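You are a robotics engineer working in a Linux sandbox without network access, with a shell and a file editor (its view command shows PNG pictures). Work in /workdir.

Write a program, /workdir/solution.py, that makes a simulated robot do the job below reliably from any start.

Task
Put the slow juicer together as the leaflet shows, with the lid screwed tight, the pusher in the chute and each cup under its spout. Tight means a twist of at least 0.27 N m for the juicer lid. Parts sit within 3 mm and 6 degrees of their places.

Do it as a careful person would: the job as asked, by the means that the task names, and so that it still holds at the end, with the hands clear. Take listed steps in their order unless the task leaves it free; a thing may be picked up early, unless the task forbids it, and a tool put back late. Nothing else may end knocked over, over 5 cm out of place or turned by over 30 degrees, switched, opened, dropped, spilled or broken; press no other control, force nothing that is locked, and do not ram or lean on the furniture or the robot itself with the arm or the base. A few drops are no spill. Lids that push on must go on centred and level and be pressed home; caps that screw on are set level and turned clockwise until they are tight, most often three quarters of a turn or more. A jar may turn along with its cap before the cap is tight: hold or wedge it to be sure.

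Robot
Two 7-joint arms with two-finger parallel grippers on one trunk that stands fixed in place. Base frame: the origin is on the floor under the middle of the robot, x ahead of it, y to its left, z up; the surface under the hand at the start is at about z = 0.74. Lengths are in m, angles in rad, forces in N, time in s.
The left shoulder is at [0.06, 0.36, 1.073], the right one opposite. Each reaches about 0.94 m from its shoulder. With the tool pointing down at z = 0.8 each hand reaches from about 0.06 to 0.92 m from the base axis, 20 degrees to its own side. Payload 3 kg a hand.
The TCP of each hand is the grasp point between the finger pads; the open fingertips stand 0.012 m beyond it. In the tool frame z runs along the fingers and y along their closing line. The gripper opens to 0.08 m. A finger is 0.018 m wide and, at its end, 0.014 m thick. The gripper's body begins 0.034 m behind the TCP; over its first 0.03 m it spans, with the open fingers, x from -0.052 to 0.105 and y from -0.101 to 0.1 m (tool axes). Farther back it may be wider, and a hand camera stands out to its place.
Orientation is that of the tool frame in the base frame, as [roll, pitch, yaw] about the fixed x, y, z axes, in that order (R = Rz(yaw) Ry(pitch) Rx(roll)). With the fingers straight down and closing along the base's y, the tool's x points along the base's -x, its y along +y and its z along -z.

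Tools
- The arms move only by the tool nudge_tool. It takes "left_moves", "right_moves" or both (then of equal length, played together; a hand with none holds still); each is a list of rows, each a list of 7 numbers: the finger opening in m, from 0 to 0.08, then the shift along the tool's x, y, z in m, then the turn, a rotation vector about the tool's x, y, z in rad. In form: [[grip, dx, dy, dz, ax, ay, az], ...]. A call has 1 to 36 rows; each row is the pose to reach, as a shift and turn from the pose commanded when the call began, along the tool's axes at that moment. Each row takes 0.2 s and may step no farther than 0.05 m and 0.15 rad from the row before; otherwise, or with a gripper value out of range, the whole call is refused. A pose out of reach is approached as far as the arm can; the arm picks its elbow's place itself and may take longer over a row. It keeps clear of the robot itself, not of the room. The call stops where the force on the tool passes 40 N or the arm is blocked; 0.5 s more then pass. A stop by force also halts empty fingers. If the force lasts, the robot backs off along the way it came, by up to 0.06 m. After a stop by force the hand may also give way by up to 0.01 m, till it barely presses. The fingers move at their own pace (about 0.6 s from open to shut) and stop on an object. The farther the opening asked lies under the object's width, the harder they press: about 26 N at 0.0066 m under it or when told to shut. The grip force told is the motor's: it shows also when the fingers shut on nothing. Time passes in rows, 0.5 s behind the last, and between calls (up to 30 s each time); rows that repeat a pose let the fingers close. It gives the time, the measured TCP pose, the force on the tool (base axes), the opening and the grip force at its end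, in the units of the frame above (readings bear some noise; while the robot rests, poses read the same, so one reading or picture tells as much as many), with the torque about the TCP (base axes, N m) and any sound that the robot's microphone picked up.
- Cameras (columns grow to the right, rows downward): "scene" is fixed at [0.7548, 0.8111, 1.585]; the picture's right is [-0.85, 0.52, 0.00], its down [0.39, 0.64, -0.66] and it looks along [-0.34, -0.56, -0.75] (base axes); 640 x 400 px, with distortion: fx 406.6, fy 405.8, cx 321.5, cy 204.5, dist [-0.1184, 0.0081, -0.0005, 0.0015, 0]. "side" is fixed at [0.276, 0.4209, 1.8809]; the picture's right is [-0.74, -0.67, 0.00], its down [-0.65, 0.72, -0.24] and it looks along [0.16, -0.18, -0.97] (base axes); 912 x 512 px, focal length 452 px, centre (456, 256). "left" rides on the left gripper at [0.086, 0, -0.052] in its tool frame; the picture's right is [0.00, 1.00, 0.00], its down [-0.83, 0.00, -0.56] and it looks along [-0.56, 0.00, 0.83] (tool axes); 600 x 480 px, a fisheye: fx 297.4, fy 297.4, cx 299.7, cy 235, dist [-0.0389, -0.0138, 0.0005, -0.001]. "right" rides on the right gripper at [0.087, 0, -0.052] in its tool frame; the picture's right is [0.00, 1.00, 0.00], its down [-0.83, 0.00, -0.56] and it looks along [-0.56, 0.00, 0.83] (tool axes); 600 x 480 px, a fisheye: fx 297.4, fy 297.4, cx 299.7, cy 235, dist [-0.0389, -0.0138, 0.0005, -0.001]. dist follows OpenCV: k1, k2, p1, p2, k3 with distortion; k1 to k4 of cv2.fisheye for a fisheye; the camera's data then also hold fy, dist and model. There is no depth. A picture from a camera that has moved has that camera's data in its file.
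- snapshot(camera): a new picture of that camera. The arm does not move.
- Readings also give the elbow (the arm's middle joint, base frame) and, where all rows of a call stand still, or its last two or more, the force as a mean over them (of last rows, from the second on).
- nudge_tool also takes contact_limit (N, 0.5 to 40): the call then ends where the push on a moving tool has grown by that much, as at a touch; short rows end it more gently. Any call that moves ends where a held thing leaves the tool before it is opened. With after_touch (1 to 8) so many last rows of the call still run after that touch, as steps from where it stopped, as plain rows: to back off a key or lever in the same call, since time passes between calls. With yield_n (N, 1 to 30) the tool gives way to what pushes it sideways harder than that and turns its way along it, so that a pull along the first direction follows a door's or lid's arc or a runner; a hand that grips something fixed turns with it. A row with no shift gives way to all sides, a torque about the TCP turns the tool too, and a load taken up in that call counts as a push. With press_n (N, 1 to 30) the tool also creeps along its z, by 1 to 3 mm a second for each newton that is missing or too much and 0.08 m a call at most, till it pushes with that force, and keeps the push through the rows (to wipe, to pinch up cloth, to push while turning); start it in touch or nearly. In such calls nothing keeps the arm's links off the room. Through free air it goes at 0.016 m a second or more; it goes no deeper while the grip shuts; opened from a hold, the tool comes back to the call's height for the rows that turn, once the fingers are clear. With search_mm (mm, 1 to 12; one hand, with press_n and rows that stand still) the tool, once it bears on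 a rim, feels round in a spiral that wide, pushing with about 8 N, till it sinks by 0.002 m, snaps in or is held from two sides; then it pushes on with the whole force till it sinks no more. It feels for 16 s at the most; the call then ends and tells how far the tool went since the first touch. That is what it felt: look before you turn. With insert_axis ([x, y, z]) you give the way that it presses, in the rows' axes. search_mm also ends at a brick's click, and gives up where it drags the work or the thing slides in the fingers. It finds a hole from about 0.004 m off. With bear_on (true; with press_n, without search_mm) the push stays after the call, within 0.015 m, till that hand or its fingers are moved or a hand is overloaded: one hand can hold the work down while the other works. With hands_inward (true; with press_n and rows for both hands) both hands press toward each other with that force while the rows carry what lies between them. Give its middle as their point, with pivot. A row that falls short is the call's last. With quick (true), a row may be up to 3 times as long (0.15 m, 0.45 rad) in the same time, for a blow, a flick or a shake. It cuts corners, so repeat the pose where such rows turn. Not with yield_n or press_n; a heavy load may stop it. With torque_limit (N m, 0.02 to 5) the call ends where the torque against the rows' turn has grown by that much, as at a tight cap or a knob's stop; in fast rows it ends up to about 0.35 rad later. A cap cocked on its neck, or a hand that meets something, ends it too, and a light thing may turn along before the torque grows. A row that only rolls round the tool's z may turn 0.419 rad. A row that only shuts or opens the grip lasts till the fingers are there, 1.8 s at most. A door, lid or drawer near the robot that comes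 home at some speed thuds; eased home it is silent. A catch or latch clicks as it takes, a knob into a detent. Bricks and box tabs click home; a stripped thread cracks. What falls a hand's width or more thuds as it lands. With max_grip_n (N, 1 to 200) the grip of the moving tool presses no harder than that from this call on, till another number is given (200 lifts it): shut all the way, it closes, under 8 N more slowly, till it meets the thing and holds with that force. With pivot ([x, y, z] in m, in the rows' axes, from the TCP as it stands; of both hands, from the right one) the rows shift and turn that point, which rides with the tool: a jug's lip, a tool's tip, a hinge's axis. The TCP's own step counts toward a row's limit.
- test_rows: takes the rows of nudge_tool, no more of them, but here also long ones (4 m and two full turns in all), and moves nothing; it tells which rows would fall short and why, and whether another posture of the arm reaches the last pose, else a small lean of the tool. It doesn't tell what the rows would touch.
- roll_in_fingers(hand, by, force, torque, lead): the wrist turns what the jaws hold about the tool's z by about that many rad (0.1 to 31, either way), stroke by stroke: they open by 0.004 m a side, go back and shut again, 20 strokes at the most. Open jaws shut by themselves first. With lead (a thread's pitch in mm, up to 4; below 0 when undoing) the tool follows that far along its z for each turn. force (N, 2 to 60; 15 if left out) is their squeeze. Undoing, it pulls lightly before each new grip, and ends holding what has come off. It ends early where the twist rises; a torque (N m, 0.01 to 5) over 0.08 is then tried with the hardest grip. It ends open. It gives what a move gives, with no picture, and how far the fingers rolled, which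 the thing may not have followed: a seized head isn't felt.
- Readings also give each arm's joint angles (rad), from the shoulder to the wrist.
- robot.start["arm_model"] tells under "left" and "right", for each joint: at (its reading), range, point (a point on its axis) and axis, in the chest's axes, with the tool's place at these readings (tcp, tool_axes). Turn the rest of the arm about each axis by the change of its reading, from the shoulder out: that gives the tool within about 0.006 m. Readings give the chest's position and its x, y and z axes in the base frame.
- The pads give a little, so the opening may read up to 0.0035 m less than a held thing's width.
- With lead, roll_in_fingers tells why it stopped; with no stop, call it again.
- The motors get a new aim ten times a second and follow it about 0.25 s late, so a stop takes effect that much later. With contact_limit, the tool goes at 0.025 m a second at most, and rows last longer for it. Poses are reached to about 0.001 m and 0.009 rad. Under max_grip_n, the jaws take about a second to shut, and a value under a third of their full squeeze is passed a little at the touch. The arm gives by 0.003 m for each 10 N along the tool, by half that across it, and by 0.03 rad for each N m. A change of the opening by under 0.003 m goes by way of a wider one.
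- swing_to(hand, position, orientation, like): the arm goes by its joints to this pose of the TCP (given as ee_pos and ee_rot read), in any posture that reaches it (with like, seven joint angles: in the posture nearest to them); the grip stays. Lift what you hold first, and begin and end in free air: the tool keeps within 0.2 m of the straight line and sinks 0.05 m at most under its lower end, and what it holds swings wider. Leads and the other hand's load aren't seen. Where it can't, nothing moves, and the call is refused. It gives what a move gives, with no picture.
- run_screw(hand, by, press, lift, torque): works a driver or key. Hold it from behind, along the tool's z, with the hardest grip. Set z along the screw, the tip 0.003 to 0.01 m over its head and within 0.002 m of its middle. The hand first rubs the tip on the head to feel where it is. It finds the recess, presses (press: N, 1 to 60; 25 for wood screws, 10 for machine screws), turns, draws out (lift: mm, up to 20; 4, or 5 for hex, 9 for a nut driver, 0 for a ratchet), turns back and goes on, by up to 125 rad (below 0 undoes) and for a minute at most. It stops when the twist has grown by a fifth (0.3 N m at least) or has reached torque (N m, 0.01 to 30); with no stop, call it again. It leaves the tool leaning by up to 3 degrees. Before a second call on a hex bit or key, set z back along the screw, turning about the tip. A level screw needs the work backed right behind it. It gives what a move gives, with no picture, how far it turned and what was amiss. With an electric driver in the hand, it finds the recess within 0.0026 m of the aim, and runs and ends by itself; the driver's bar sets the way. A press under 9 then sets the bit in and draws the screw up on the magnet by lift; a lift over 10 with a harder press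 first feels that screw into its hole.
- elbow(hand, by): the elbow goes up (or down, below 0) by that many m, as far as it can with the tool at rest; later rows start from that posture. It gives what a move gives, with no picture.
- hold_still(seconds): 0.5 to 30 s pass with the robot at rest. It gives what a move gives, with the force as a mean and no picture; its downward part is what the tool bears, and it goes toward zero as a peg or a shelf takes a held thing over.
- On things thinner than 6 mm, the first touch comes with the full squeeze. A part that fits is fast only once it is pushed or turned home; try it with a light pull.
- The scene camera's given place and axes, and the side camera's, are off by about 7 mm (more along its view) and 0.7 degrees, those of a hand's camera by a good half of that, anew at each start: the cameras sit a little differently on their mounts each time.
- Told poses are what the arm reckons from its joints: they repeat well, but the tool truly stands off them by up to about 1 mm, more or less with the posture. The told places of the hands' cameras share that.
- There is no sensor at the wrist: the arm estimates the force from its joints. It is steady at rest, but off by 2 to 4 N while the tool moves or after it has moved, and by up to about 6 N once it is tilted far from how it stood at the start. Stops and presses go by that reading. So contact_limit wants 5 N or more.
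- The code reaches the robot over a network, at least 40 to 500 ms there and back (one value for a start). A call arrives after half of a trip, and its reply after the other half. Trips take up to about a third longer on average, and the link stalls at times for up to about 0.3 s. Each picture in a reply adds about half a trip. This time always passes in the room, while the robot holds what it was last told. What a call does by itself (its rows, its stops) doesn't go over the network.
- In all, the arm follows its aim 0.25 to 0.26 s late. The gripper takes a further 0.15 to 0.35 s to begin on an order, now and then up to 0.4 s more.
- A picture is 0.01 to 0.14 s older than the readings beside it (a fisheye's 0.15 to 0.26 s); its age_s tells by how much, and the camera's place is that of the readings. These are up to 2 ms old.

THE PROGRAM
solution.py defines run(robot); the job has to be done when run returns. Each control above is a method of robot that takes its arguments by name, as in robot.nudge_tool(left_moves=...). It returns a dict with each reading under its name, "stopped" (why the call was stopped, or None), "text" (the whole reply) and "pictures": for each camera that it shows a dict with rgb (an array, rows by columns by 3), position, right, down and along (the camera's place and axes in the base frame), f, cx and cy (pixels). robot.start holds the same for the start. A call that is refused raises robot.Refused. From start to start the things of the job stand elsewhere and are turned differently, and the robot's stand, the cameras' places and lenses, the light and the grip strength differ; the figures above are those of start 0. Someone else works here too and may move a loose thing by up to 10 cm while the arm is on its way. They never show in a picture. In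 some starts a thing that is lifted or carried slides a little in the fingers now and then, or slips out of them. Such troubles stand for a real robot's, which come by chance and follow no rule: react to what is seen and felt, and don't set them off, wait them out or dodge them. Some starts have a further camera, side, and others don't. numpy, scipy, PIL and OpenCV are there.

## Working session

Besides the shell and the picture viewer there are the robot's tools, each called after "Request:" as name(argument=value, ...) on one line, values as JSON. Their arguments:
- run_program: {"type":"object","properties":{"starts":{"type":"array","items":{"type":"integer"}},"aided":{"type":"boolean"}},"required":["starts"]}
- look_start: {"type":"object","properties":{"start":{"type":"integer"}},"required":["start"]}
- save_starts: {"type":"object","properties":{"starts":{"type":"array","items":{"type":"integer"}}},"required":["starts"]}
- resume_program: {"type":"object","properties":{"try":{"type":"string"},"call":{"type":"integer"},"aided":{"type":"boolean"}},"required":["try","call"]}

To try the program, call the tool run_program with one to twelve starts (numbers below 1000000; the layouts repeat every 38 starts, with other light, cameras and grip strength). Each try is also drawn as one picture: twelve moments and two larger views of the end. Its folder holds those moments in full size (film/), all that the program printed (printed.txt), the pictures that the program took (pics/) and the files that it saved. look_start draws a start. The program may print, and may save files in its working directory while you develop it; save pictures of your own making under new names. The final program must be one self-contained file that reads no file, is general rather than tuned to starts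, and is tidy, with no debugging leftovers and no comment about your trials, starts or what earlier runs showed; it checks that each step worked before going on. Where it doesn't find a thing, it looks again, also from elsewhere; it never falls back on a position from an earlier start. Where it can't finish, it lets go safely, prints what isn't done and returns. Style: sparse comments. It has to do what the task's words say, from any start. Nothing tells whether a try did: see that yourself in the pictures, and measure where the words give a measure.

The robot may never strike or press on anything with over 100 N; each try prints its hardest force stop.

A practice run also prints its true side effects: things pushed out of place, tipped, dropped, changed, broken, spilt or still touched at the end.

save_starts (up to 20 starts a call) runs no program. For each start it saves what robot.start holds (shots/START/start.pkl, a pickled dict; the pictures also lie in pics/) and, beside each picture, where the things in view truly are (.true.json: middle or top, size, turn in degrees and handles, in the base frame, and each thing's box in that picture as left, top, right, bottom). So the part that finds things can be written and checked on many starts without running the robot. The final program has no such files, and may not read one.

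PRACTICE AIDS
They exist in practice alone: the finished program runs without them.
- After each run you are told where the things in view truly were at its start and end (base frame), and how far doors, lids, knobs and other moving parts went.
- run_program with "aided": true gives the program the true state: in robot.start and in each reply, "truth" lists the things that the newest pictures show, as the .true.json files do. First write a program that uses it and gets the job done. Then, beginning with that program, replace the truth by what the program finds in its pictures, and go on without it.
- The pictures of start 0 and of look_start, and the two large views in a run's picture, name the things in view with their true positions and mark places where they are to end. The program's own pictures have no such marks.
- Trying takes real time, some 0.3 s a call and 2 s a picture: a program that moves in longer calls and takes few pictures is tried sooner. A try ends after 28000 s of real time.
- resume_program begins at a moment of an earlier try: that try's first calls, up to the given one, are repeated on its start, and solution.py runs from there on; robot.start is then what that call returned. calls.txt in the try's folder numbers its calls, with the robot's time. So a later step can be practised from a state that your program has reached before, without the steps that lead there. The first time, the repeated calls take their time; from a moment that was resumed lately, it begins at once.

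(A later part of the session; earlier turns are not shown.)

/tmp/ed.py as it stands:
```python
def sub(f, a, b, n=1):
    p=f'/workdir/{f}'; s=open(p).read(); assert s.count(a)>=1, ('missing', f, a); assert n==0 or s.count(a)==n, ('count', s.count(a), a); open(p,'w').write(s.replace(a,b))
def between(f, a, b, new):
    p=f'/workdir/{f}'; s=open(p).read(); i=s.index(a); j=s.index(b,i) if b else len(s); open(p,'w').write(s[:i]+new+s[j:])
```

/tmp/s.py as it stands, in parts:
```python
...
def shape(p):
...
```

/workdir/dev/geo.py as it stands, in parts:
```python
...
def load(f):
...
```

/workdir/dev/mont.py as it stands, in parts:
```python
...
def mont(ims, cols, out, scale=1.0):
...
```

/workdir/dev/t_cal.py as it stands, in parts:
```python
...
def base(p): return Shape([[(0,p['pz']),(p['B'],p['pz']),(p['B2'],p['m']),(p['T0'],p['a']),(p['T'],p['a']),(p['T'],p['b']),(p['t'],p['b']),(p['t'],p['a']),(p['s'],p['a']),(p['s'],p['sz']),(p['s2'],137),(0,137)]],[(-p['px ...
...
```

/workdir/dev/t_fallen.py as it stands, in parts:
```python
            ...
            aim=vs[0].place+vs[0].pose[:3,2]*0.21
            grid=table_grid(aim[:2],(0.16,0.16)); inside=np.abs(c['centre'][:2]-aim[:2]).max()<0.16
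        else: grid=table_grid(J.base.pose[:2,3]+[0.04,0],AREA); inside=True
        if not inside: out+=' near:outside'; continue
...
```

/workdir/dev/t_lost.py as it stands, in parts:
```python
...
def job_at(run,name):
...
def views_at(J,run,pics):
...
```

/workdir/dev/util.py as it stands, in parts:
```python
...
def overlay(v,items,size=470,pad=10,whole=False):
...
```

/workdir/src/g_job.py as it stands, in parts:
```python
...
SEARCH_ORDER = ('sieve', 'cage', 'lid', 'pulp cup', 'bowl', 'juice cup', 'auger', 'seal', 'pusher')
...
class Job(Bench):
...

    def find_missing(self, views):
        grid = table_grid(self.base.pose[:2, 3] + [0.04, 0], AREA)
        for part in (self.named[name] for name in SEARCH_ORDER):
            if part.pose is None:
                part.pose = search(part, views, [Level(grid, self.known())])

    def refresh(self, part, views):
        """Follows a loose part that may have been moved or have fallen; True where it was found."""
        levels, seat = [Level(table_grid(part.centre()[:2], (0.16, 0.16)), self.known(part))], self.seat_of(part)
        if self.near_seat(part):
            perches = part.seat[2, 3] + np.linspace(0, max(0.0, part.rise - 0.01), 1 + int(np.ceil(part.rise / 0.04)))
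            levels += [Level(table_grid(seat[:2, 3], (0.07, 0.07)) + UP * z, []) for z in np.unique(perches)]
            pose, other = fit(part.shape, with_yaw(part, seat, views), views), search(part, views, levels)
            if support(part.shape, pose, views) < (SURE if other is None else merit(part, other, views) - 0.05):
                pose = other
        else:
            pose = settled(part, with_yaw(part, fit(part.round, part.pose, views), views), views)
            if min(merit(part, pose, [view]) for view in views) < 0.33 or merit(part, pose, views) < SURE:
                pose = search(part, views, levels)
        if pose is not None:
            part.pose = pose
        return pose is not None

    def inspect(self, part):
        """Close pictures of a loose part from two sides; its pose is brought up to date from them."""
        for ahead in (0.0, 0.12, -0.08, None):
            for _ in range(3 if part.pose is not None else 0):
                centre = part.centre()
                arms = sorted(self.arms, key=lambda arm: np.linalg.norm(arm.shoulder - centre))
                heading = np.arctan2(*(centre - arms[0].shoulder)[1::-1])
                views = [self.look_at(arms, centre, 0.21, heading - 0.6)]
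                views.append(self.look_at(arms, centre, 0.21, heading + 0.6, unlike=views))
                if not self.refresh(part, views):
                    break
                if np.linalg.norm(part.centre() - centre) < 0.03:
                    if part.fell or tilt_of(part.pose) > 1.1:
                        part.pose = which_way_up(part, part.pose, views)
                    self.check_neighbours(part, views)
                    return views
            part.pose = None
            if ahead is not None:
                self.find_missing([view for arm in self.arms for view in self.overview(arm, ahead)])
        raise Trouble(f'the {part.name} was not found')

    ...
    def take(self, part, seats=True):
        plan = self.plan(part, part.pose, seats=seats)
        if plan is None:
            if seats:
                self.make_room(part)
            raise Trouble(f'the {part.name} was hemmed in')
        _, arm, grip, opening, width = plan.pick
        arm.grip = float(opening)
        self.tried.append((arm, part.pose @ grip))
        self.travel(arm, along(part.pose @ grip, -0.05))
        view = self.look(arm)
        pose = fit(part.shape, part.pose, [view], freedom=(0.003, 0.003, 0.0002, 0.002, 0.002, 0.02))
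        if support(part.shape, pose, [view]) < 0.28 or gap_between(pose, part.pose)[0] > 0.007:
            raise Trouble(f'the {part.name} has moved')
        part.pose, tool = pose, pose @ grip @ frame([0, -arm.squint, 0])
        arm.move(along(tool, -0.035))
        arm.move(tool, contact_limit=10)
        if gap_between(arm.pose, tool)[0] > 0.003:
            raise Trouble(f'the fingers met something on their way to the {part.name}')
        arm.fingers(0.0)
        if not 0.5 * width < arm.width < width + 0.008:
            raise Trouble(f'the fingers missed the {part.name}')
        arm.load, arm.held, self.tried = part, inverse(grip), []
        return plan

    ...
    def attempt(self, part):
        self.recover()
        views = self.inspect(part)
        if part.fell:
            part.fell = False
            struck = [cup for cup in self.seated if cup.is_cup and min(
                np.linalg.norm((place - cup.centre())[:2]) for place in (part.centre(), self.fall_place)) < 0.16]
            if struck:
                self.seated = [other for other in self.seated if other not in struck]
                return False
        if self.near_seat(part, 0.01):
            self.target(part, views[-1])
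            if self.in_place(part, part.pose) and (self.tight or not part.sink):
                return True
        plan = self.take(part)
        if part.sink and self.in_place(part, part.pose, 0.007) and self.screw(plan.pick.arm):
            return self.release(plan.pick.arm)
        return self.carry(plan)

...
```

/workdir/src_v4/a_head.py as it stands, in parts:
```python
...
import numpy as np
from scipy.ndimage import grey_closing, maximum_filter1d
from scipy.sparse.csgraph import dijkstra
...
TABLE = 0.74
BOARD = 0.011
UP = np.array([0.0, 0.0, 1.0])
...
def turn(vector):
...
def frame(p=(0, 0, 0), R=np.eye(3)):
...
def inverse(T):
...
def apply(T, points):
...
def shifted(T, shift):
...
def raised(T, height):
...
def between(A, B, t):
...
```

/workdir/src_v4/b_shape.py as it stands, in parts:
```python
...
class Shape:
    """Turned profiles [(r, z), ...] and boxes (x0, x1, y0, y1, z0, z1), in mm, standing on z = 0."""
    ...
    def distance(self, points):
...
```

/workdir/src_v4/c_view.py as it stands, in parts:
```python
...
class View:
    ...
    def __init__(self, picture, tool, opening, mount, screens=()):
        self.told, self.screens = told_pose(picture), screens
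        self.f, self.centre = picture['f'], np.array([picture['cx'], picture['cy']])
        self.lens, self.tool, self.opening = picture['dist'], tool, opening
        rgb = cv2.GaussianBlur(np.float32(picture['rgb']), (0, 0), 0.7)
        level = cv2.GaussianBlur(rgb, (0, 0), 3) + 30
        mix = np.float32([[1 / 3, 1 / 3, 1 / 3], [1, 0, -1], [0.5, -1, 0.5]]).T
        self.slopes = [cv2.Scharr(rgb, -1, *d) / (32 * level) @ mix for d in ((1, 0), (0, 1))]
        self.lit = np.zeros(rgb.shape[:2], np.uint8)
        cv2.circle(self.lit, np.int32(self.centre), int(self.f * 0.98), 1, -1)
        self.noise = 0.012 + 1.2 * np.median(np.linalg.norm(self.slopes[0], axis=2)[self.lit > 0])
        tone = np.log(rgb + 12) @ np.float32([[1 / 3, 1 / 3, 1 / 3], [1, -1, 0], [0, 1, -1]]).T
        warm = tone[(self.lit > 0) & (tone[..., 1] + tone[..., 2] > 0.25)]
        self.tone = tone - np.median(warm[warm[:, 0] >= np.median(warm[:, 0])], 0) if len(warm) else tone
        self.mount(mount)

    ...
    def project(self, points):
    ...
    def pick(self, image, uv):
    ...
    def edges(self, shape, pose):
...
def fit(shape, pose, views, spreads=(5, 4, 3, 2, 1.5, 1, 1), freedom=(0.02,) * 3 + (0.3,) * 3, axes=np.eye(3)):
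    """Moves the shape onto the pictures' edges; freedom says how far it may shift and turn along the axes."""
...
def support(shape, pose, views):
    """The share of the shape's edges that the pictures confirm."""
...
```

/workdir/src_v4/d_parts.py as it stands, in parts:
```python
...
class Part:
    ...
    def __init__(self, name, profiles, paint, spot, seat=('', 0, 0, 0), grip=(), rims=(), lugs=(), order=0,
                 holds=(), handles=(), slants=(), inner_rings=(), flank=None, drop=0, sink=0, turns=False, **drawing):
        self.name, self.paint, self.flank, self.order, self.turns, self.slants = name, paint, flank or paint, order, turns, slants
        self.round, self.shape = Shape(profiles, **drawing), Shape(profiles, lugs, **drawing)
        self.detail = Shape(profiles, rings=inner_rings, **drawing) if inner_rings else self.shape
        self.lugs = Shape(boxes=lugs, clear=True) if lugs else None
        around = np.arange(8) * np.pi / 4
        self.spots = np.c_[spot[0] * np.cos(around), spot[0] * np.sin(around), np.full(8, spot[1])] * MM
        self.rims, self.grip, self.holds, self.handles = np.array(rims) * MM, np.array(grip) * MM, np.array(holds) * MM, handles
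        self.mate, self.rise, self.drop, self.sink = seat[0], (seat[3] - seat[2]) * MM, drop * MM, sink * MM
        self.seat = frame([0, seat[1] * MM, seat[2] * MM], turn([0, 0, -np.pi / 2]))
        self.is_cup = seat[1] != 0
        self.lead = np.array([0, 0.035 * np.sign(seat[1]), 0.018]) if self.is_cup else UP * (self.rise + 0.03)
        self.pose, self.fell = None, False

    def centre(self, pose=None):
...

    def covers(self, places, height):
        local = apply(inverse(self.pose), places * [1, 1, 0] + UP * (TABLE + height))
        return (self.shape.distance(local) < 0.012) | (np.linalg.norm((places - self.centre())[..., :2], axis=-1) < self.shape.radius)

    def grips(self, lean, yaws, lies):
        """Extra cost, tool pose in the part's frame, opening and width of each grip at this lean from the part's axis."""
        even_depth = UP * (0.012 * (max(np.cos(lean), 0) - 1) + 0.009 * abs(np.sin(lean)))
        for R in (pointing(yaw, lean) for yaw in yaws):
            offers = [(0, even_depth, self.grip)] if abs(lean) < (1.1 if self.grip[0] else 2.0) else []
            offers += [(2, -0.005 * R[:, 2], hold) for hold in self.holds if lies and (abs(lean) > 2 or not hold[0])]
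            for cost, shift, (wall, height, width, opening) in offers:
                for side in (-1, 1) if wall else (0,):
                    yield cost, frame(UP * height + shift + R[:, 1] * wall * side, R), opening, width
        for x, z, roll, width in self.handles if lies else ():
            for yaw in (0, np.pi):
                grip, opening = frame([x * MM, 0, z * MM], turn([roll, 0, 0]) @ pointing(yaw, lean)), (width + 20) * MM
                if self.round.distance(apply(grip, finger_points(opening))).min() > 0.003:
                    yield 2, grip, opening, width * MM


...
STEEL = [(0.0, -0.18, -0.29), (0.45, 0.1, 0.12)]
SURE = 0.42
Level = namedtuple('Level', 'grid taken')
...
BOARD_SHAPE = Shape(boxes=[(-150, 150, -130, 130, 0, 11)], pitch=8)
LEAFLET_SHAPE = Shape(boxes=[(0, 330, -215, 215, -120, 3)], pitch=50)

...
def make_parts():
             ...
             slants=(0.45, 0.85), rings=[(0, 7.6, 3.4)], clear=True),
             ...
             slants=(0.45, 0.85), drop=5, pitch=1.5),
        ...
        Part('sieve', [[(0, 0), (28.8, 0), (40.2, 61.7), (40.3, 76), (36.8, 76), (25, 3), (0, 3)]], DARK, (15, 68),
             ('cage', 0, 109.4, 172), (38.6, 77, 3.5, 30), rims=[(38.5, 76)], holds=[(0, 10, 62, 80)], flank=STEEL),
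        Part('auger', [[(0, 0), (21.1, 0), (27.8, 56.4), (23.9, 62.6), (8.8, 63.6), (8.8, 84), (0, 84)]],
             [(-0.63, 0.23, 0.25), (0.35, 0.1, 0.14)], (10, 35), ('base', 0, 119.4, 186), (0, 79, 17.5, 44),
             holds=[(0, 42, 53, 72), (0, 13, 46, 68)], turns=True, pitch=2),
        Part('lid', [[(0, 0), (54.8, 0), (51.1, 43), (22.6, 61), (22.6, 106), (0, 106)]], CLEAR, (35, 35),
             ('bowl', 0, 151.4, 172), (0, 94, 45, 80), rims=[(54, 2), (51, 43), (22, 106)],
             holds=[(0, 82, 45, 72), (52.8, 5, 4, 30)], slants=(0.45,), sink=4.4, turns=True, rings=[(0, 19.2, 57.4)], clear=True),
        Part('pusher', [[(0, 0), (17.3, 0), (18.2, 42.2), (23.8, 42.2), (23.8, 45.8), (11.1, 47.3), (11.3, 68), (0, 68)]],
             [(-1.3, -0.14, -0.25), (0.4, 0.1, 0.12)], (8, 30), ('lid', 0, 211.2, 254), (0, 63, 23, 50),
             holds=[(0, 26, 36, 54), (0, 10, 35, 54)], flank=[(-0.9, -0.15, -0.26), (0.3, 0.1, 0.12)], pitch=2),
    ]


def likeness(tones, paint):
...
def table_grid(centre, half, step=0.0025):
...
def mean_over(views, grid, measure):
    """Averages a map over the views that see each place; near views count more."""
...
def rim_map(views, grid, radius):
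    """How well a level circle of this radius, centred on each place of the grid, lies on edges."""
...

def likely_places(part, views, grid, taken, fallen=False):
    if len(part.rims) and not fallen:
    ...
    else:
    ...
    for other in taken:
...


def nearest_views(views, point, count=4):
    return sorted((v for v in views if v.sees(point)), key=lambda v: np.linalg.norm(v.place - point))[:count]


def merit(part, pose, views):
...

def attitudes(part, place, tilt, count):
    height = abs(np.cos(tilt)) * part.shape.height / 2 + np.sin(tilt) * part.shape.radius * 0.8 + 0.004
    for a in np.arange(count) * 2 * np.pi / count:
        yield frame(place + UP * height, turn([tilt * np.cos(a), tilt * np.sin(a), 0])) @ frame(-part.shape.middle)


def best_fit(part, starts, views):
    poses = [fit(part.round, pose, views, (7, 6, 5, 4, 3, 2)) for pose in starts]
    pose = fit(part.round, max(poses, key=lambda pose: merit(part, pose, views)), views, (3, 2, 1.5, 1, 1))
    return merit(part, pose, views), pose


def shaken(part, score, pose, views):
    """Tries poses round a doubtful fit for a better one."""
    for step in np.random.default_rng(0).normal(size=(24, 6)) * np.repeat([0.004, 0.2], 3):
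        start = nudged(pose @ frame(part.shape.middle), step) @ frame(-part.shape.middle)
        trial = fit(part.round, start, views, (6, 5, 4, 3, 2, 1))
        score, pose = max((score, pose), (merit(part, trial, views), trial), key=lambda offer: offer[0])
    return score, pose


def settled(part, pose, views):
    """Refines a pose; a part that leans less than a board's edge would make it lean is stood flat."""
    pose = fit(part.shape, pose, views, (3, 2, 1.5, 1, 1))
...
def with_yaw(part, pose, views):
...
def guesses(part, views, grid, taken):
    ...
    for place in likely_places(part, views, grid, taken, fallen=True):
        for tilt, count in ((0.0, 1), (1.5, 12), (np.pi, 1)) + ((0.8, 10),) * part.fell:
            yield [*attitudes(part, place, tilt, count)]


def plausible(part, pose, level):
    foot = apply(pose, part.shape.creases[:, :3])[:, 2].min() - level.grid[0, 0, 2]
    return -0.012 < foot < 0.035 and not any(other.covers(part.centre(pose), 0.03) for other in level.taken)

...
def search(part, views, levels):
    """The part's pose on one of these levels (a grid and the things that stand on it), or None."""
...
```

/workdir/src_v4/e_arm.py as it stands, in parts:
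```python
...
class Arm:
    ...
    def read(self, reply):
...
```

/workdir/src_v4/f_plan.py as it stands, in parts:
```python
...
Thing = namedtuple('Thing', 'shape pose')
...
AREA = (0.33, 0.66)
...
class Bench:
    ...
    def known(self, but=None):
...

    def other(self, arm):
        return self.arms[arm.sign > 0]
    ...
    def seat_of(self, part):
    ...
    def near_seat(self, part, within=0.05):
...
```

```bash
cd /workdir && cat > /tmp/e2.py <<'EOF'
exec(open('/tmp/ed.py').read())
sub('src/c_view.py', '''        tone = np.log(rgb + 12)''', '''        gx, gy = self.slopes
        grain = ((gx + 1j * gy) ** 2).sum(-1) / ((gx ** 2 + gy ** 2).sum(-1) + 2 * self.noise ** 2)
        self.grain = gaussian_filter(grain * self.lit, 1.5)
        tone = np.log(rgb + 12)''')
sub('src/a_head.py', 'import grey_closing', 'import gaussian_filter, grey_closing')
between('src/d_parts.py', 'def attitudes(', 'def best_fit(', '''def attitudes(part, place, tilt, count):
    for a in np.arange(count) * 2 * np.pi / count:
        pose = frame(place, turn([tilt * np.cos(a), tilt * np.sin(a), 0])) @ frame(-part.shape.middle)
        yield raised(pose, place[2] + 0.002 - apply(pose, part.round.creases[:, :3])[:, 2].min())


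def slid(part, poses, views):
    """The best few of these poses, each shifted to where its edges run along those of the pictures."""
    shifts, found = np.array(list(product(*[np.arange(-12, 13) * 0.003] * 2, (0, BOARD - 0.004)))), []
    for pose in poses:
        scores = np.zeros(len(shifts))
        for view in views:
            points, tangents, weights = view.edges(part.shape, pose)
            some = slice(None, None, 1 + len(points) // 70)
            points, ahead = apply(pose, points[some]), apply(pose, points[some] + 1e-4 * tangents[some])
            heading = np.angle((view.project(ahead) - view.project(points)) @ [1, 1j])
            grain = view.pick(view.grain, view.project(points + shifts[:, None]))
            scores -= (grain * np.exp(-2j * heading)).real @ weights[some] / (weights[some].sum() + 3)
        found.append((scores.max(), shifted(pose, shifts[scores.argmax()])))
    return [pose for _, pose in sorted(found, key=lambda offer: -offer[0])[:5]]


''')
sub('src/d_parts.py', '''        for tilt, count in ((0.0, 1), (1.5, 12), (np.pi, 1)) + ((0.8, 10),) * part.fell:
            yield [*attitudes(part, place, tilt, count)]''', '''        for tilt, count in ((0.0, 1), (part.lying, 24), (np.pi, 1)) + ((0.7, 16),) * part.fell:
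            yield slid(part, attitudes(part, place, tilt, count), nearest_views(views, place + UP * 0.03))''')
sub('src/d_parts.py', "flank=None, drop=0,", "flank=None, lying=1.56, drop=0,")
sub('src/d_parts.py', "self.is_cup = seat[1] != 0", "self.is_cup, self.lying = seat[1] != 0, lying")
sub('src/d_parts.py', "holds=[(0, 10, 62, 80)], flank=STEEL", "holds=[(0, 10, 62, 80)], flank=STEEL, lying=1.42")
sub('src/d_parts.py', "(0, 13, 46, 68)], turns=True", "(0, 13, 46, 68)], lying=1.45, turns=True")
sub('src/d_parts.py', "slants=(0.45,), sink=4.4", "slants=(0.45,), lying=2.0, sink=4.4")
sub('src/d_parts.py', "(0.3, 0.1, 0.12)], pitch=2", "(0.3, 0.1, 0.12)], lying=1.43, pitch=2")
EOF
python3 /tmp/e2.py; cd dev; export OMP_NUM_THREADS=1 OPENBLAS_NUM_THREADS=1; (python3 t_fallen.py 0 2 > /tmp/f0.txt 2>&1 &  python3 t_fallen.py 1 2 > /tmp/f1.txt 2>&1; wait); sort -n /tmp/f0.txt /tmp/f1.txt | grep -v "near:ok e[0-3] t[0-9]* m0.[6-9]. [01]s$"
```

```text
0 012_start1 auger 0  near:ok e5 t161 m0.55 12s
2 013_start18 auger 84  near:ok e3 t83 m0.46 14s wide:ok e3 t84 m0.56 40s
4 013_start9 bowl 0  near:ok e1 t0 m0.56 10s
6 014_start0 pusher 82  near:outside
12 014_start18 pusher 0  near:ok e0 t0 m0.54 15s
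14 015_start10 juice cup 90  near:outside
17 015_start13 bowl 90  near:ok e2 t90 m0.45 12s
20 015_start2 bowl 151  near:ok e4 t152 m0.52 15s
23 017_start13 bowl 90  near:ok e1 t91 m0.59 11s wide:WRONG e414 t104 m0.51 11s
27 017_start2 sieve 51  near:ok e2 t51 m0.66 4s wide:ok e2 t50 m0.67 13s
30 018_start0 lid 0  near:ok e1 t0 m0.46 15s
32 018_start10 pulp cup 90  near:ok e1 t90 m0.74 2s wide:ok e1 t90 m0.84 3s
35 019_start50 pusher 82  near:ok e2 t82 m0.61 2s wide:ok e2 t82 m0.59 39s
37 020_start39 auger 83  near:ok e1 t83 m0.49 11s
38 020_start44 cage 169  near:outside
40 020_start51 cage 79  near:ok e2 t79 m0.56 24s wide:WRONG e430 t76 m0.43 24s
41 020_start57 cage 180  near:outside wide:ok e1 t0 m0.62 1s
42 020_start57 auger 83  near:outside wide:ok e1 t84 m0.56 12s
```

```bash
cd /workdir/dev && cat > t_case.py <<'EOF'
from t_lost import *
cases=pickle.load(open('cases.pkl','rb')); ims=[]
for i in map(int,sys.argv[1:]):
    c=cases[i]; J=job_at(c['run'],c['name']); p=J.named[c['name']]; p.fell=True; vs=views_at(J,c['run'],c['wide'])
    grid=table_grid(J.base.pose[:2,3]+[0.04,0],AREA)
    print(c['centre'],[np.round(x[:2],3) for x in likely_places(p,vs,grid,J.known(p),True)])
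    height=min(p.shape.radius,p.shape.height); heat=mean_over(vs,grid+UP*(height+0.003),lambda t: likeness(t,p.flank))
    ims.append(cv2.resize(cv2.cvtColor(np.uint8(np.clip(heat*300,0,255))[::-1,::-1],cv2.COLOR_GRAY2BGR),(800,400)))
    T=search(p,vs,[Level(grid,J.known(p))]); print(p.centre(T))
    ims+= [np.hstack([overlay(v,[(p.shape,T)],size=400,pad=60) for v in (nearest_views(vs,p.centre(T))*2)[:2]])]
mont(ims,2,'/workdir/v/a.png')
EOF
python3 t_case.py 23 40
```

```text
[0.586 0.129 0.801] [array([0.226, 0.393]), array([0.229, 0.433]), array([0.226, 0.473]), array([0.229, 0.513]), array([ 0.254, -0.597])]
[0.278 0.403 0.836]
[0.55  0.108 0.791] [array([0.226, 0.384]), array([0.241, 0.421]), array([0.226, 0.459]), array([0.241, 0.496]), array([0.261, 0.364])]
[0.278 0.439 0.827]
```

View /workdir/v/a.png

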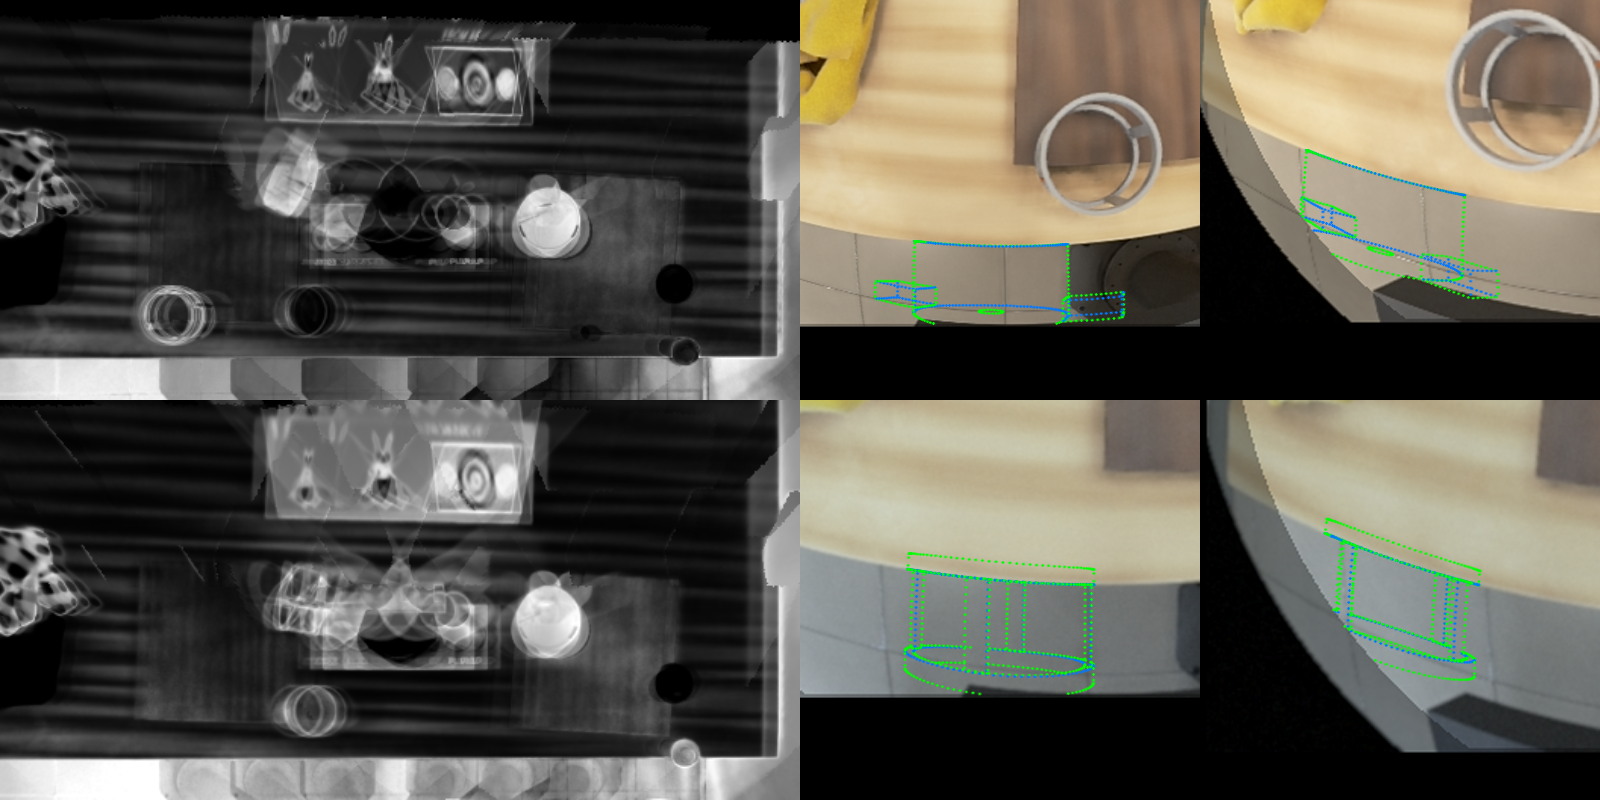

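```bash
cd /workdir && cat > /tmp/e3.py <<'EOF'
exec(open('/tmp/ed.py').read())
between('src/d_parts.py', '    def covers(self', '    def grips(self', '')
between('src/d_parts.py', 'def likely_places(', 'def nearest_views(', '''def covered(places, things, height):
    """Which places of the table these things take up at that height."""
    taken = np.zeros(places.shape[:-1], bool)
    for shape, pose in ((thing.shape, thing.pose) for thing in things):
        taken |= shape.distance(apply(inverse(pose), places * [1, 1, 0] + UP * (TABLE + height))) < 0.012
        taken |= np.linalg.norm((places - apply(pose, shape.middle))[..., :2], axis=-1) < shape.radius
    return taken


def likely_places(part, views, grid, taken, fallen=False):
    free = ~covered(grid, taken, 0.03 if fallen else 0.01)
    if len(part.rims) and not fallen:
        heat = np.max([sum(rim_map(views, grid + UP * (z + lift), r) for r, z in part.rims) for lift in (0, BOARD)], 0)
    else:
        height, paint = (min(part.shape.radius, part.shape.height), part.flank) if fallen else (part.spots[0, 2], part.paint)
        heat = mean_over(views, grid + UP * (height + 0.003), lambda tones: likeness(tones, paint)) * free
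        size = part.shape.radius / 0.005
        heat = cv2.GaussianBlur(heat, (0, 0), size) - 0.7 * cv2.GaussianBlur(heat, (0, 0), 2.5 * size)
    heat, places = heat * free, []
    while len(places) < 5 + 2 * fallen and heat.max() > max([0.02] + [0.3 * h for h, _ in places]):
        place = grid[np.unravel_index(heat.argmax(), heat.shape)]
        places.append((heat.max(), place))
        heat[np.linalg.norm(grid - place, axis=-1) < 0.04 + 0.01 * fallen] = 0
    return [place for _, place in places]


''')
sub('src/d_parts.py', "not any(other.covers(part.centre(pose), 0.03) for other in level.taken)", "not covered(part.centre(pose), level.taken, 0.03)")
sub('src/d_parts.py', "LEAFLET_SHAPE =", "FLOOR_SHAPE = Shape(boxes=[(-600, -252, -900, 900, -10, 200)], pitch=200)\nLEAFLET_SHAPE =")
sub('src/f_plan.py', '''    def other(self, arm):''', '''    def table_level(self, centre, half, but=None):
        floor = Thing(FLOOR_SHAPE, frame(self.base.pose[:3, 3]))
        return Level(table_grid(centre, half), self.known(but) + self.leaflets + [floor])

    def other(self, arm):''')
between('src/g_job.py', '    def find_missing(', '    def inspect(', '''    def find_missing(self, views):
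        for part in (self.named[name] for name in SEARCH_ORDER):
            if part.pose is None:
                part.pose = search(part, views, [self.table_level(self.base.pose[:2, 3] + [0.04, 0], AREA)])

    def refresh(self, part, views):
        """Follows a loose part that may have been moved or have fallen; True where it was found."""
        levels, seat = [self.table_level(part.centre()[:2], (0.16, 0.16), part)], self.seat_of(part)
        pose = settled(part, with_yaw(part, fit(part.round, part.pose, views), views), views)
        if self.near_seat(part):
            perches = part.seat[2, 3] + np.linspace(0, max(0.0, part.rise - 0.01), 1 + int(np.ceil(part.rise / 0.04)))
            levels += [Level(table_grid(seat[:2, 3], (0.07, 0.07)) + UP * z, []) for z in np.unique(perches)]
            other = max([pose, search(part, views, levels)], key=lambda pose: -1 if pose is None else merit(part, pose, views))
            pose, score = fit(part.shape, with_yaw(part, seat, views), views), merit(part, other, views)
            if support(part.shape, pose, views) < max(SURE, score - 0.05):
                pose = other if score > SURE else None
        elif min(merit(part, pose, [view]) for view in views) < 0.33 or merit(part, pose, views) < SURE:
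            pose = search(part, views, levels)
        if pose is not None:
            part.pose = pose
        return pose is not None

''')
sub('src/g_job.py', '''        if part.fell:
            part.fell = False
            struck = [cup for cup in self.seated if cup.is_cup and min(
                np.linalg.norm((place - cup.centre())[:2]) for place in (part.centre(), self.fall_place)) < 0.16]
            if struck:
                self.seated = [other for other in self.seated if other not in struck]
                return False
''', '''        if part.fell and self.fall_place is not None:
            places, self.fall_place = np.array([part.centre(), self.fall_place])[:, :2], None
            struck = [cup for cup in self.seated if cup.is_cup and np.linalg.norm(places - cup.centre()[:2], axis=1).min() < 0.16]
            if struck:
                self.seated = [other for other in self.seated if other not in struck]
                return False
''')
sub('dev/t_fallen.py', "grid=table_grid(aim[:2],(0.16,0.16));", "level=J.table_level(aim[:2],(0.16,0.16),p);")
sub('dev/t_fallen.py', "grid=table_grid(J.base.pose[:2,3]+[0.04,0],AREA);", "level=J.table_level(J.base.pose[:2,3]+[0.04,0],AREA,p);")
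sub('dev/t_fallen.py', "[Level(grid,J.known(p))]", "[level]")
EOF
python3 /tmp/e3.py; cd dev; export OMP_NUM_THREADS=1 OPENBLAS_NUM_THREADS=1; (python3 t_fallen.py 0 2 > /tmp/f0.txt 2>&1 &  python3 t_fallen.py 1 2 > /tmp/f1.txt 2>&1; wait); sort -n /tmp/f0.txt /tmp/f1.txt | grep -v "near:ok e[0-3] t[0-9]* m0.[6-9]. [01]s$"; cat t_find.py
```

```text
0 012_start1 auger 0  near:ok e5 t161 m0.54 11s
2 013_start18 auger 84  near:ok e3 t83 m0.47 13s wide:ok e3 t84 m0.55 31s
4 013_start9 bowl 0  near:ok e1 t0 m0.56 9s
6 014_start0 pusher 82  near:outside
12 014_start18 pusher 0  near:ok e0 t0 m0.54 11s
14 015_start10 juice cup 90  near:outside
17 015_start13 bowl 90  near:ok e2 t90 m0.45 13s
20 015_start2 bowl 151  near:ok e4 t152 m0.52 12s
23 017_start13 bowl 90  near:ok e1 t91 m0.59 10s wide:ok e3 t89 m0.54 16s
27 017_start2 sieve 51  near:ok e2 t51 m0.66 3s wide:ok e2 t50 m0.67 13s
30 018_start0 lid 0  near:ok e1 t0 m0.45 16s
32 018_start10 pulp cup 90  near:ok e1 t90 m0.74 1s wide:ok e1 t90 m0.84 3s
35 019_start50 pusher 82  near:ok e2 t82 m0.61 2s wide:ok e2 t82 m0.60 14s
37 020_start39 auger 83  near:ok e1 t83 m0.49 7s
38 020_start44 cage 169  near:outside
40 020_start51 cage 79  near:ok e2 t79 m0.56 26s wide:NONE 40s
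41 020_start57 cage 180  near:outside wide:ok e1 t0 m0.62 1s
42 020_start57 auger 83  near:outside wide:ok e1 t84 m0.56 18s
from util import *
exec(src('d'))
from t_cal import sets
from lay import things
TN={'base':'slow juicer base','bowl':'juicer bowl','juice cup':'juice cup','pulp cup':'pulp cup','cage':'wiper cage','sieve':'sieve basket','seal':'shaft seal','lid':'juicer lid','pusher':'pusher','auger':'auger'}
par,mounts=pickle.load(open('dev/joint.pkl','rb')); SETS=sets(); ims=[]
for j in range(0,12,2):
    st,_,b,_,T=SETS[j]; V=[]; parts=make_parts(); base=make_base(); T={**things(st),**T}
    for k in (j,j+1):
        W=SETS[k][3]; o=[]
        for sub in ([2,3,4,5,6,7,8],[1,2,3,5,7],[1,2,4,6,8],[1,2,3,7]):
            pose,m=calibrate(base.shape,frame(b),[W[i] for i in sub]); c=cam_in_tool(SETS[k][1],st); q=apply(inverse(c),np.array([0,0,0.05]))
            o.append(np.round(c[:3,:3]@(apply(m,q)-apply(mounts[k],q))*1000,1))
        print('cal',*o)
        for v in W: v.mount(mounts[k])
        V+=W[:3]
    base.pose=pose
    grid=table_grid(b[:2]+[0.02,-0.04],(0.32,0.64)); print('start',st,end=': '); taken=[base]; t0=time.time()
    for i in (5,4,7,1,2,0,6,3,8):
        p=parts[i]; p.pose=P=search(p,V,[(grid,taken)]); t=T.get(TN[p.name])
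        if P is None: print(p.name,'NONE',end=' | '); continue
        taken.append(p)
        print('%s %.2f d%.0f t%.0f/%d'%(p.name,merit(p,P,nearest_views(V,p.centre())),np.linalg.norm(p.centre(P)-t['centre'])*1000,np.degrees(tilt_of(P)),t['tilt']),end=' | ')
    print('%.1fs'%(time.time()-t0)); t0=time.time()
    items=[]
    for y,n in ((0.3,'juicer basket board'),(-0.3,'juicer lid board')):
        P=find_board(V,b+[0,y,0]); items.append((BOARD_SHAPE,P)); print('   board',vec(P)[[0,1,5]],T.get(n,{}).get('centre'),np.radians(T.get(n,{'yaw':0})['yaw']+90).round(3))
    P=find_leaflet(V,b+[0.2,0,0]); t=T.get('slow juicer leaflet'); print('   leaflet',apply(P,np.array([0.1635,0,0])),np.degrees(np.arctan2(-P[0,1],P[1,1]))-90,t and (t['centre'],t['yaw']),'%.1fs'%(time.time()-t0))
    ims.append(overlay(V[2],items+[(Shape(boxes=[(0,327,-210,210,-1,0)],pitch=8),P)],size=600,whole=True))
mont(ims,3,'v/a.png')
```

```bash
cd /workdir && python3 - <<'EOF'
exec(open('/tmp/ed.py').read())
sub('src/g_job.py', "arm.load, arm.held, self.tried = part, inverse(grip), []", "arm.load, arm.held, part.fell, self.tried = part, inverse(grip), False, []")
EOF
awk 'length>120 {print FILENAME":"FNR":"length": "$0}' src/*.py | sed 's/^src.//' 
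```

```text
c_view.py:15:127:     """A hand camera's picture. The mount is the camera's true pose in its told frame; screens are things that may hide others.
c_view.py:61:125:         return self.centre + q[..., :2] * (self.f * a * (1 + s * (k[0] + s * (k[1] + s * (k[2] + s * k[3])))) / r)[..., None]
c_view.py:79:122:                 shows &= ~screen.shape.hides(apply(inverse(screen.pose), points), apply(inverse(screen.pose), self.place))
c_view.py:91:123:         """For each edge point: the way across it (pixels per metre), the offset of the picture's edge, and its support."""
d_parts.py:6:128:     """Lengths in mm. The paint (tone, spread) shows at the spot (r, z), the flank's after a fall; rims (r, z) guide the search.
d_parts.py:9:129:     A grip is (radius of the pinched wall or 0, TCP height, width, opening). For a fallen part there are more of them, the holds,
d_parts.py:14:130:                  holds=(), handles=(), slants=(), inner_rings=(), flank=None, lying=1.56, drop=0, sink=0, turns=False, **drawing):
d_parts.py:15:130:         self.name, self.paint, self.flank, self.order, self.turns, self.slants = name, paint, flank or paint, order, turns, slants
d_parts.py:21:128:         self.rims, self.grip, self.holds, self.handles = np.array(rims) * MM, np.array(grip) * MM, np.array(holds) * MM, handles
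d_parts.py:32:122:         """Extra cost, tool pose in the part's frame, opening and width of each grip at this lean from the part's axis."""
d_parts.py:77:125:         Part('bowl', [[(0, 0), (49.7, 0), (49.7, 52), (0, 52)]], CLEAR, (28, 15), ('base', 0, 105.4, 137), (48.5, 48, 3, 30),
d_parts.py:78:122:              rims=[(49, 1), (49, 52)], lugs=[(49, 83.8, -14.1, 14.1, 1, 15.8), (-83.8, -49, -9.9, 9.9, 0, 14.7)], order=1,
d_parts.py:84:121:         Part('cage', [[(41.7, z0), (45.8, z0), (45.8, z1), (41.7, z1)] for z0, z1 in ((0, 8), (52, 62))], GREY, (44, 61),
d_parts.py:88:128:              ('cage', 0, 109.4, 172), (38.6, 77, 3.5, 30), rims=[(38.5, 76)], holds=[(0, 10, 62, 80)], flank=STEEL, lying=1.42),
d_parts.py:94:142:              holds=[(0, 82, 45, 72), (52.8, 5, 4, 30)], slants=(0.45,), lying=2.0, sink=4.4, turns=True, rings=[(0, 19.2, 57.4)], clear=True),
d_parts.py:95:122:         Part('pusher', [[(0, 0), (17.3, 0), (18.2, 42.2), (23.8, 42.2), (23.8, 45.8), (11.1, 47.3), (11.3, 68), (0, 68)]],
d_parts.py:97:124:              holds=[(0, 26, 36, 54), (0, 10, 35, 54)], flank=[(-0.9, -0.15, -0.26), (0.3, 0.1, 0.12)], lying=1.43, pitch=2),
d_parts.py:130:133:     return sum(cv2.filter2D(f(field), -1, f(kernel), borderType=cv2.BORDER_CONSTANT) for f in (np.real, np.imag)) / abs(kernel).sum()
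d_parts.py:147:125:         height, paint = (min(part.shape.radius, part.shape.height), part.flank) if fallen else (part.spots[0, 2], part.paint)
d_parts.py:275:124:         poses = [nudged(best, np.array([x, y, 0, 0, 0, a])) for x in shifts for y in shifts for a in shifts * twist / reach]
d_parts.py:286:121:     return np.vstack([t * [x, 0, 0] + [0, s * y, 0] for s in (-1, 1)] + [t * [0, y, 0] + [s * x, 0, 0] for s in (-1, 1)])
d_parts.py:297:136:     inside, outside = (np.vstack([border(0.1 + d, 0.21 + d)[:27] for d in ds]) + [0.1, 0, 0] for ds in ((-0.006, -0.02), (0.008, 0.02)))
e_arm.py:30:122:     lengths = [max(np.linalg.norm((B - A)[:3, 3] / step), gap_between(A, B)[1] / 0.125) for A, B in zip(poses, poses[1:])]
e_arm.py:37:123:     return [between(poses[i], poses[i + 1], t - i) for t, i in zip(places, np.minimum(places.astype(int), len(poses) - 2))]
e_arm.py:75:128:             joints = np.array([-self.sign * heading, 0.3, 0, 2.0, 0, 0.8, self.sign * (yaw_of(pose @ frame(R=DOWN)) - heading)])
e_arm.py:90:141:         if pose[2, 2] > 0.15 or any(distance < 0.12 and angle < 0.35 for distance, angle in (gap_between(pose, bar) for bar in self.barred)):
e_arm.py:94:126:             np.minimum(joints - self.limits[:, 0], self.limits[:, 1] - joints) > [0.2, 0.2, 0.2, 0.155, 0.2, 0.2, 0.18]).all()
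e_arm.py:110:150:         return np.vstack([finger_points(self.width), apply(self.held, np.vstack([points, points[::2] * [0.45, 0.45, 1], points[::2] * [1, 1, 0.5]]))])
e_arm.py:113:125:         """The pose lifted till nothing hangs below the height, and shifted where the elbow would stretch or fold too far."""
e_arm.py:127:129:         return [A] + [raised(pose, A[2, 3] + t * (B[2, 3] - A[2, 3]) - pose[2, 3]) for t, pose in zip(SHARES, poses)][1:-1] + [B]
e_arm.py:137:121:                 return self.read(self.robot.swing_to(hand=self.side, position=pose[:3, 3].tolist(), like=joints.tolist(),
e_arm.py:138:126:                                                      orientation=Rotation.from_matrix(pose[:3, :3]).as_euler('xyz').tolist()))
e_arm.py:179:121:         drawn_in = self.load is None and joints is not None and joints[1] < 0.1 and abs(joints[0] - self.joints[0]) > 0.4
f_plan.py:77:122:         balls = [(along(rest, -0.12)[:3, 3], 0.15)] + [(centre, 0.115) for centre in np.linspace(joints[1], joints[3], 3)]
f_plan.py:78:126:         gaps = [np.linalg.norm(points - centre, axis=1) - size for centre, size in balls] + [np.hypot(*points[:, :2].T) - 0.1]
f_plan.py:103:129:                 gaps = [gap for pose in way for gap in self.gaps(apply(pose, points), 0.0, self.known(arm.load) + self.leaflets)]
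f_plan.py:120:126:                 blocked |= (thing.shape.distance(apply(inverse(thing.pose), near + UP * lifts[:, None, None])) < berth).any(1)
f_plan.py:132:122:             return self.lowest_clear(arm, shifted(between(*direct[k:k + 2], cell[0] - k), aside * cell[1]), points, berth)
f_plan.py:148:125:         """A tool pose for a picture of the point: as near to the wanted one as there is room for, and unlike these views."""
f_plan.py:170:121:         return cost + 0.03 * (joints[6] - arm.limits[6].mean()) ** 2 + 2 * max(0, 1.1 - joints[3]) + 0.3 * abs(joints[4])
f_plan.py:179:134:                     offers.append((extra + (abs(abs(lean) - 0.85) + 3 * abs(slant) if lies else 6 * abs(lean)), grip, opening, width))
f_plan.py:209:135:         cost += 3 * self.base.shape.hides(part.seat[None, :3, 3] + part.shape.middle, apply(inverse(self.base.pose) @ tool, CAMERA))[0]
f_plan.py:238:135:         costs = np.linalg.norm(spots - home, axis=1) + 0.5 * np.linalg.norm(spots - part.centre(), axis=1) - 5 * np.minimum(gaps, 0.09)
f_plan.py:250:130:                 there = frame(spot) @ spin(heading) @ frame(R=turn([0, tilt, 0])) @ spin(np.pi - side) @ frame(-part.shape.middle)
f_plan.py:262:126:                 yield slanted(spot, 1.45 if inverted else tilt_of(pose), [heading], QUARTERS if inverted else [skyward(pose)])
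g_job.py:51:122:                 poses = [fit(base.shape, frame(place + [x, 0, 0]) @ spin(yaw), views, (8, 7, 6, 5, 4, 3, 3, 2, 2, 1.5, 1),
g_job.py:61:131:         return [self.look_at([arm], centre + [ahead - 0.03, arm.sign * y, 0], 0.36, 0.0, ahead - 0.25) for y in (0.44, 0.28, 0.12)]
g_job.py:83:127:         self.leaflets = [Thing(LEAFLET_SHAPE, pose) for pose in [find_leaflet(wide, centre + [0.2, 0, 0])] if pose is not None]
g_job.py:98:127:             other = max([pose, search(part, views, levels)], key=lambda pose: -1 if pose is None else merit(part, pose, views))
g_job.py:134:132:                 if seen and merit(other, pose, seen) < 0.3 and self.refresh(other, views) and merit(other, other.pose, views) < 0.5:
g_job.py:180:136:         slides = [arm.pose @ frame([0, 0, z], turn([0, a, 0])) @ arm.held for z in (0.006, -0.003) for a in (0, 0.15, -0.15, 0.4, -0.4)]
g_job.py:278:121:         return arm.play([axis @ spin(angle * k / count) @ inverse(axis) @ arm.pose for k in range(1, count + 1)], **feel)
g_job.py:324:145:         perches = [nudged(seat, np.r_[0, 0, 0.008, tilt]) for tilt in 0.18 * np.array([[0, 0, 0], [1, 0, 0], [-1, 0, 0], [0, 1, 0], [0, -1, 0]])]
g_job.py:344:135:                 part.pose = raised(self.seat_of(part), part.rise) if self.near_seat(part, 0.08) else frame([*part.centre()[:2], TABLE])
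g_job.py:364:130:             struck = [cup for cup in self.seated if cup.is_cup and np.linalg.norm(places - cup.centre()[:2], axis=1).min() < 0.16]
```

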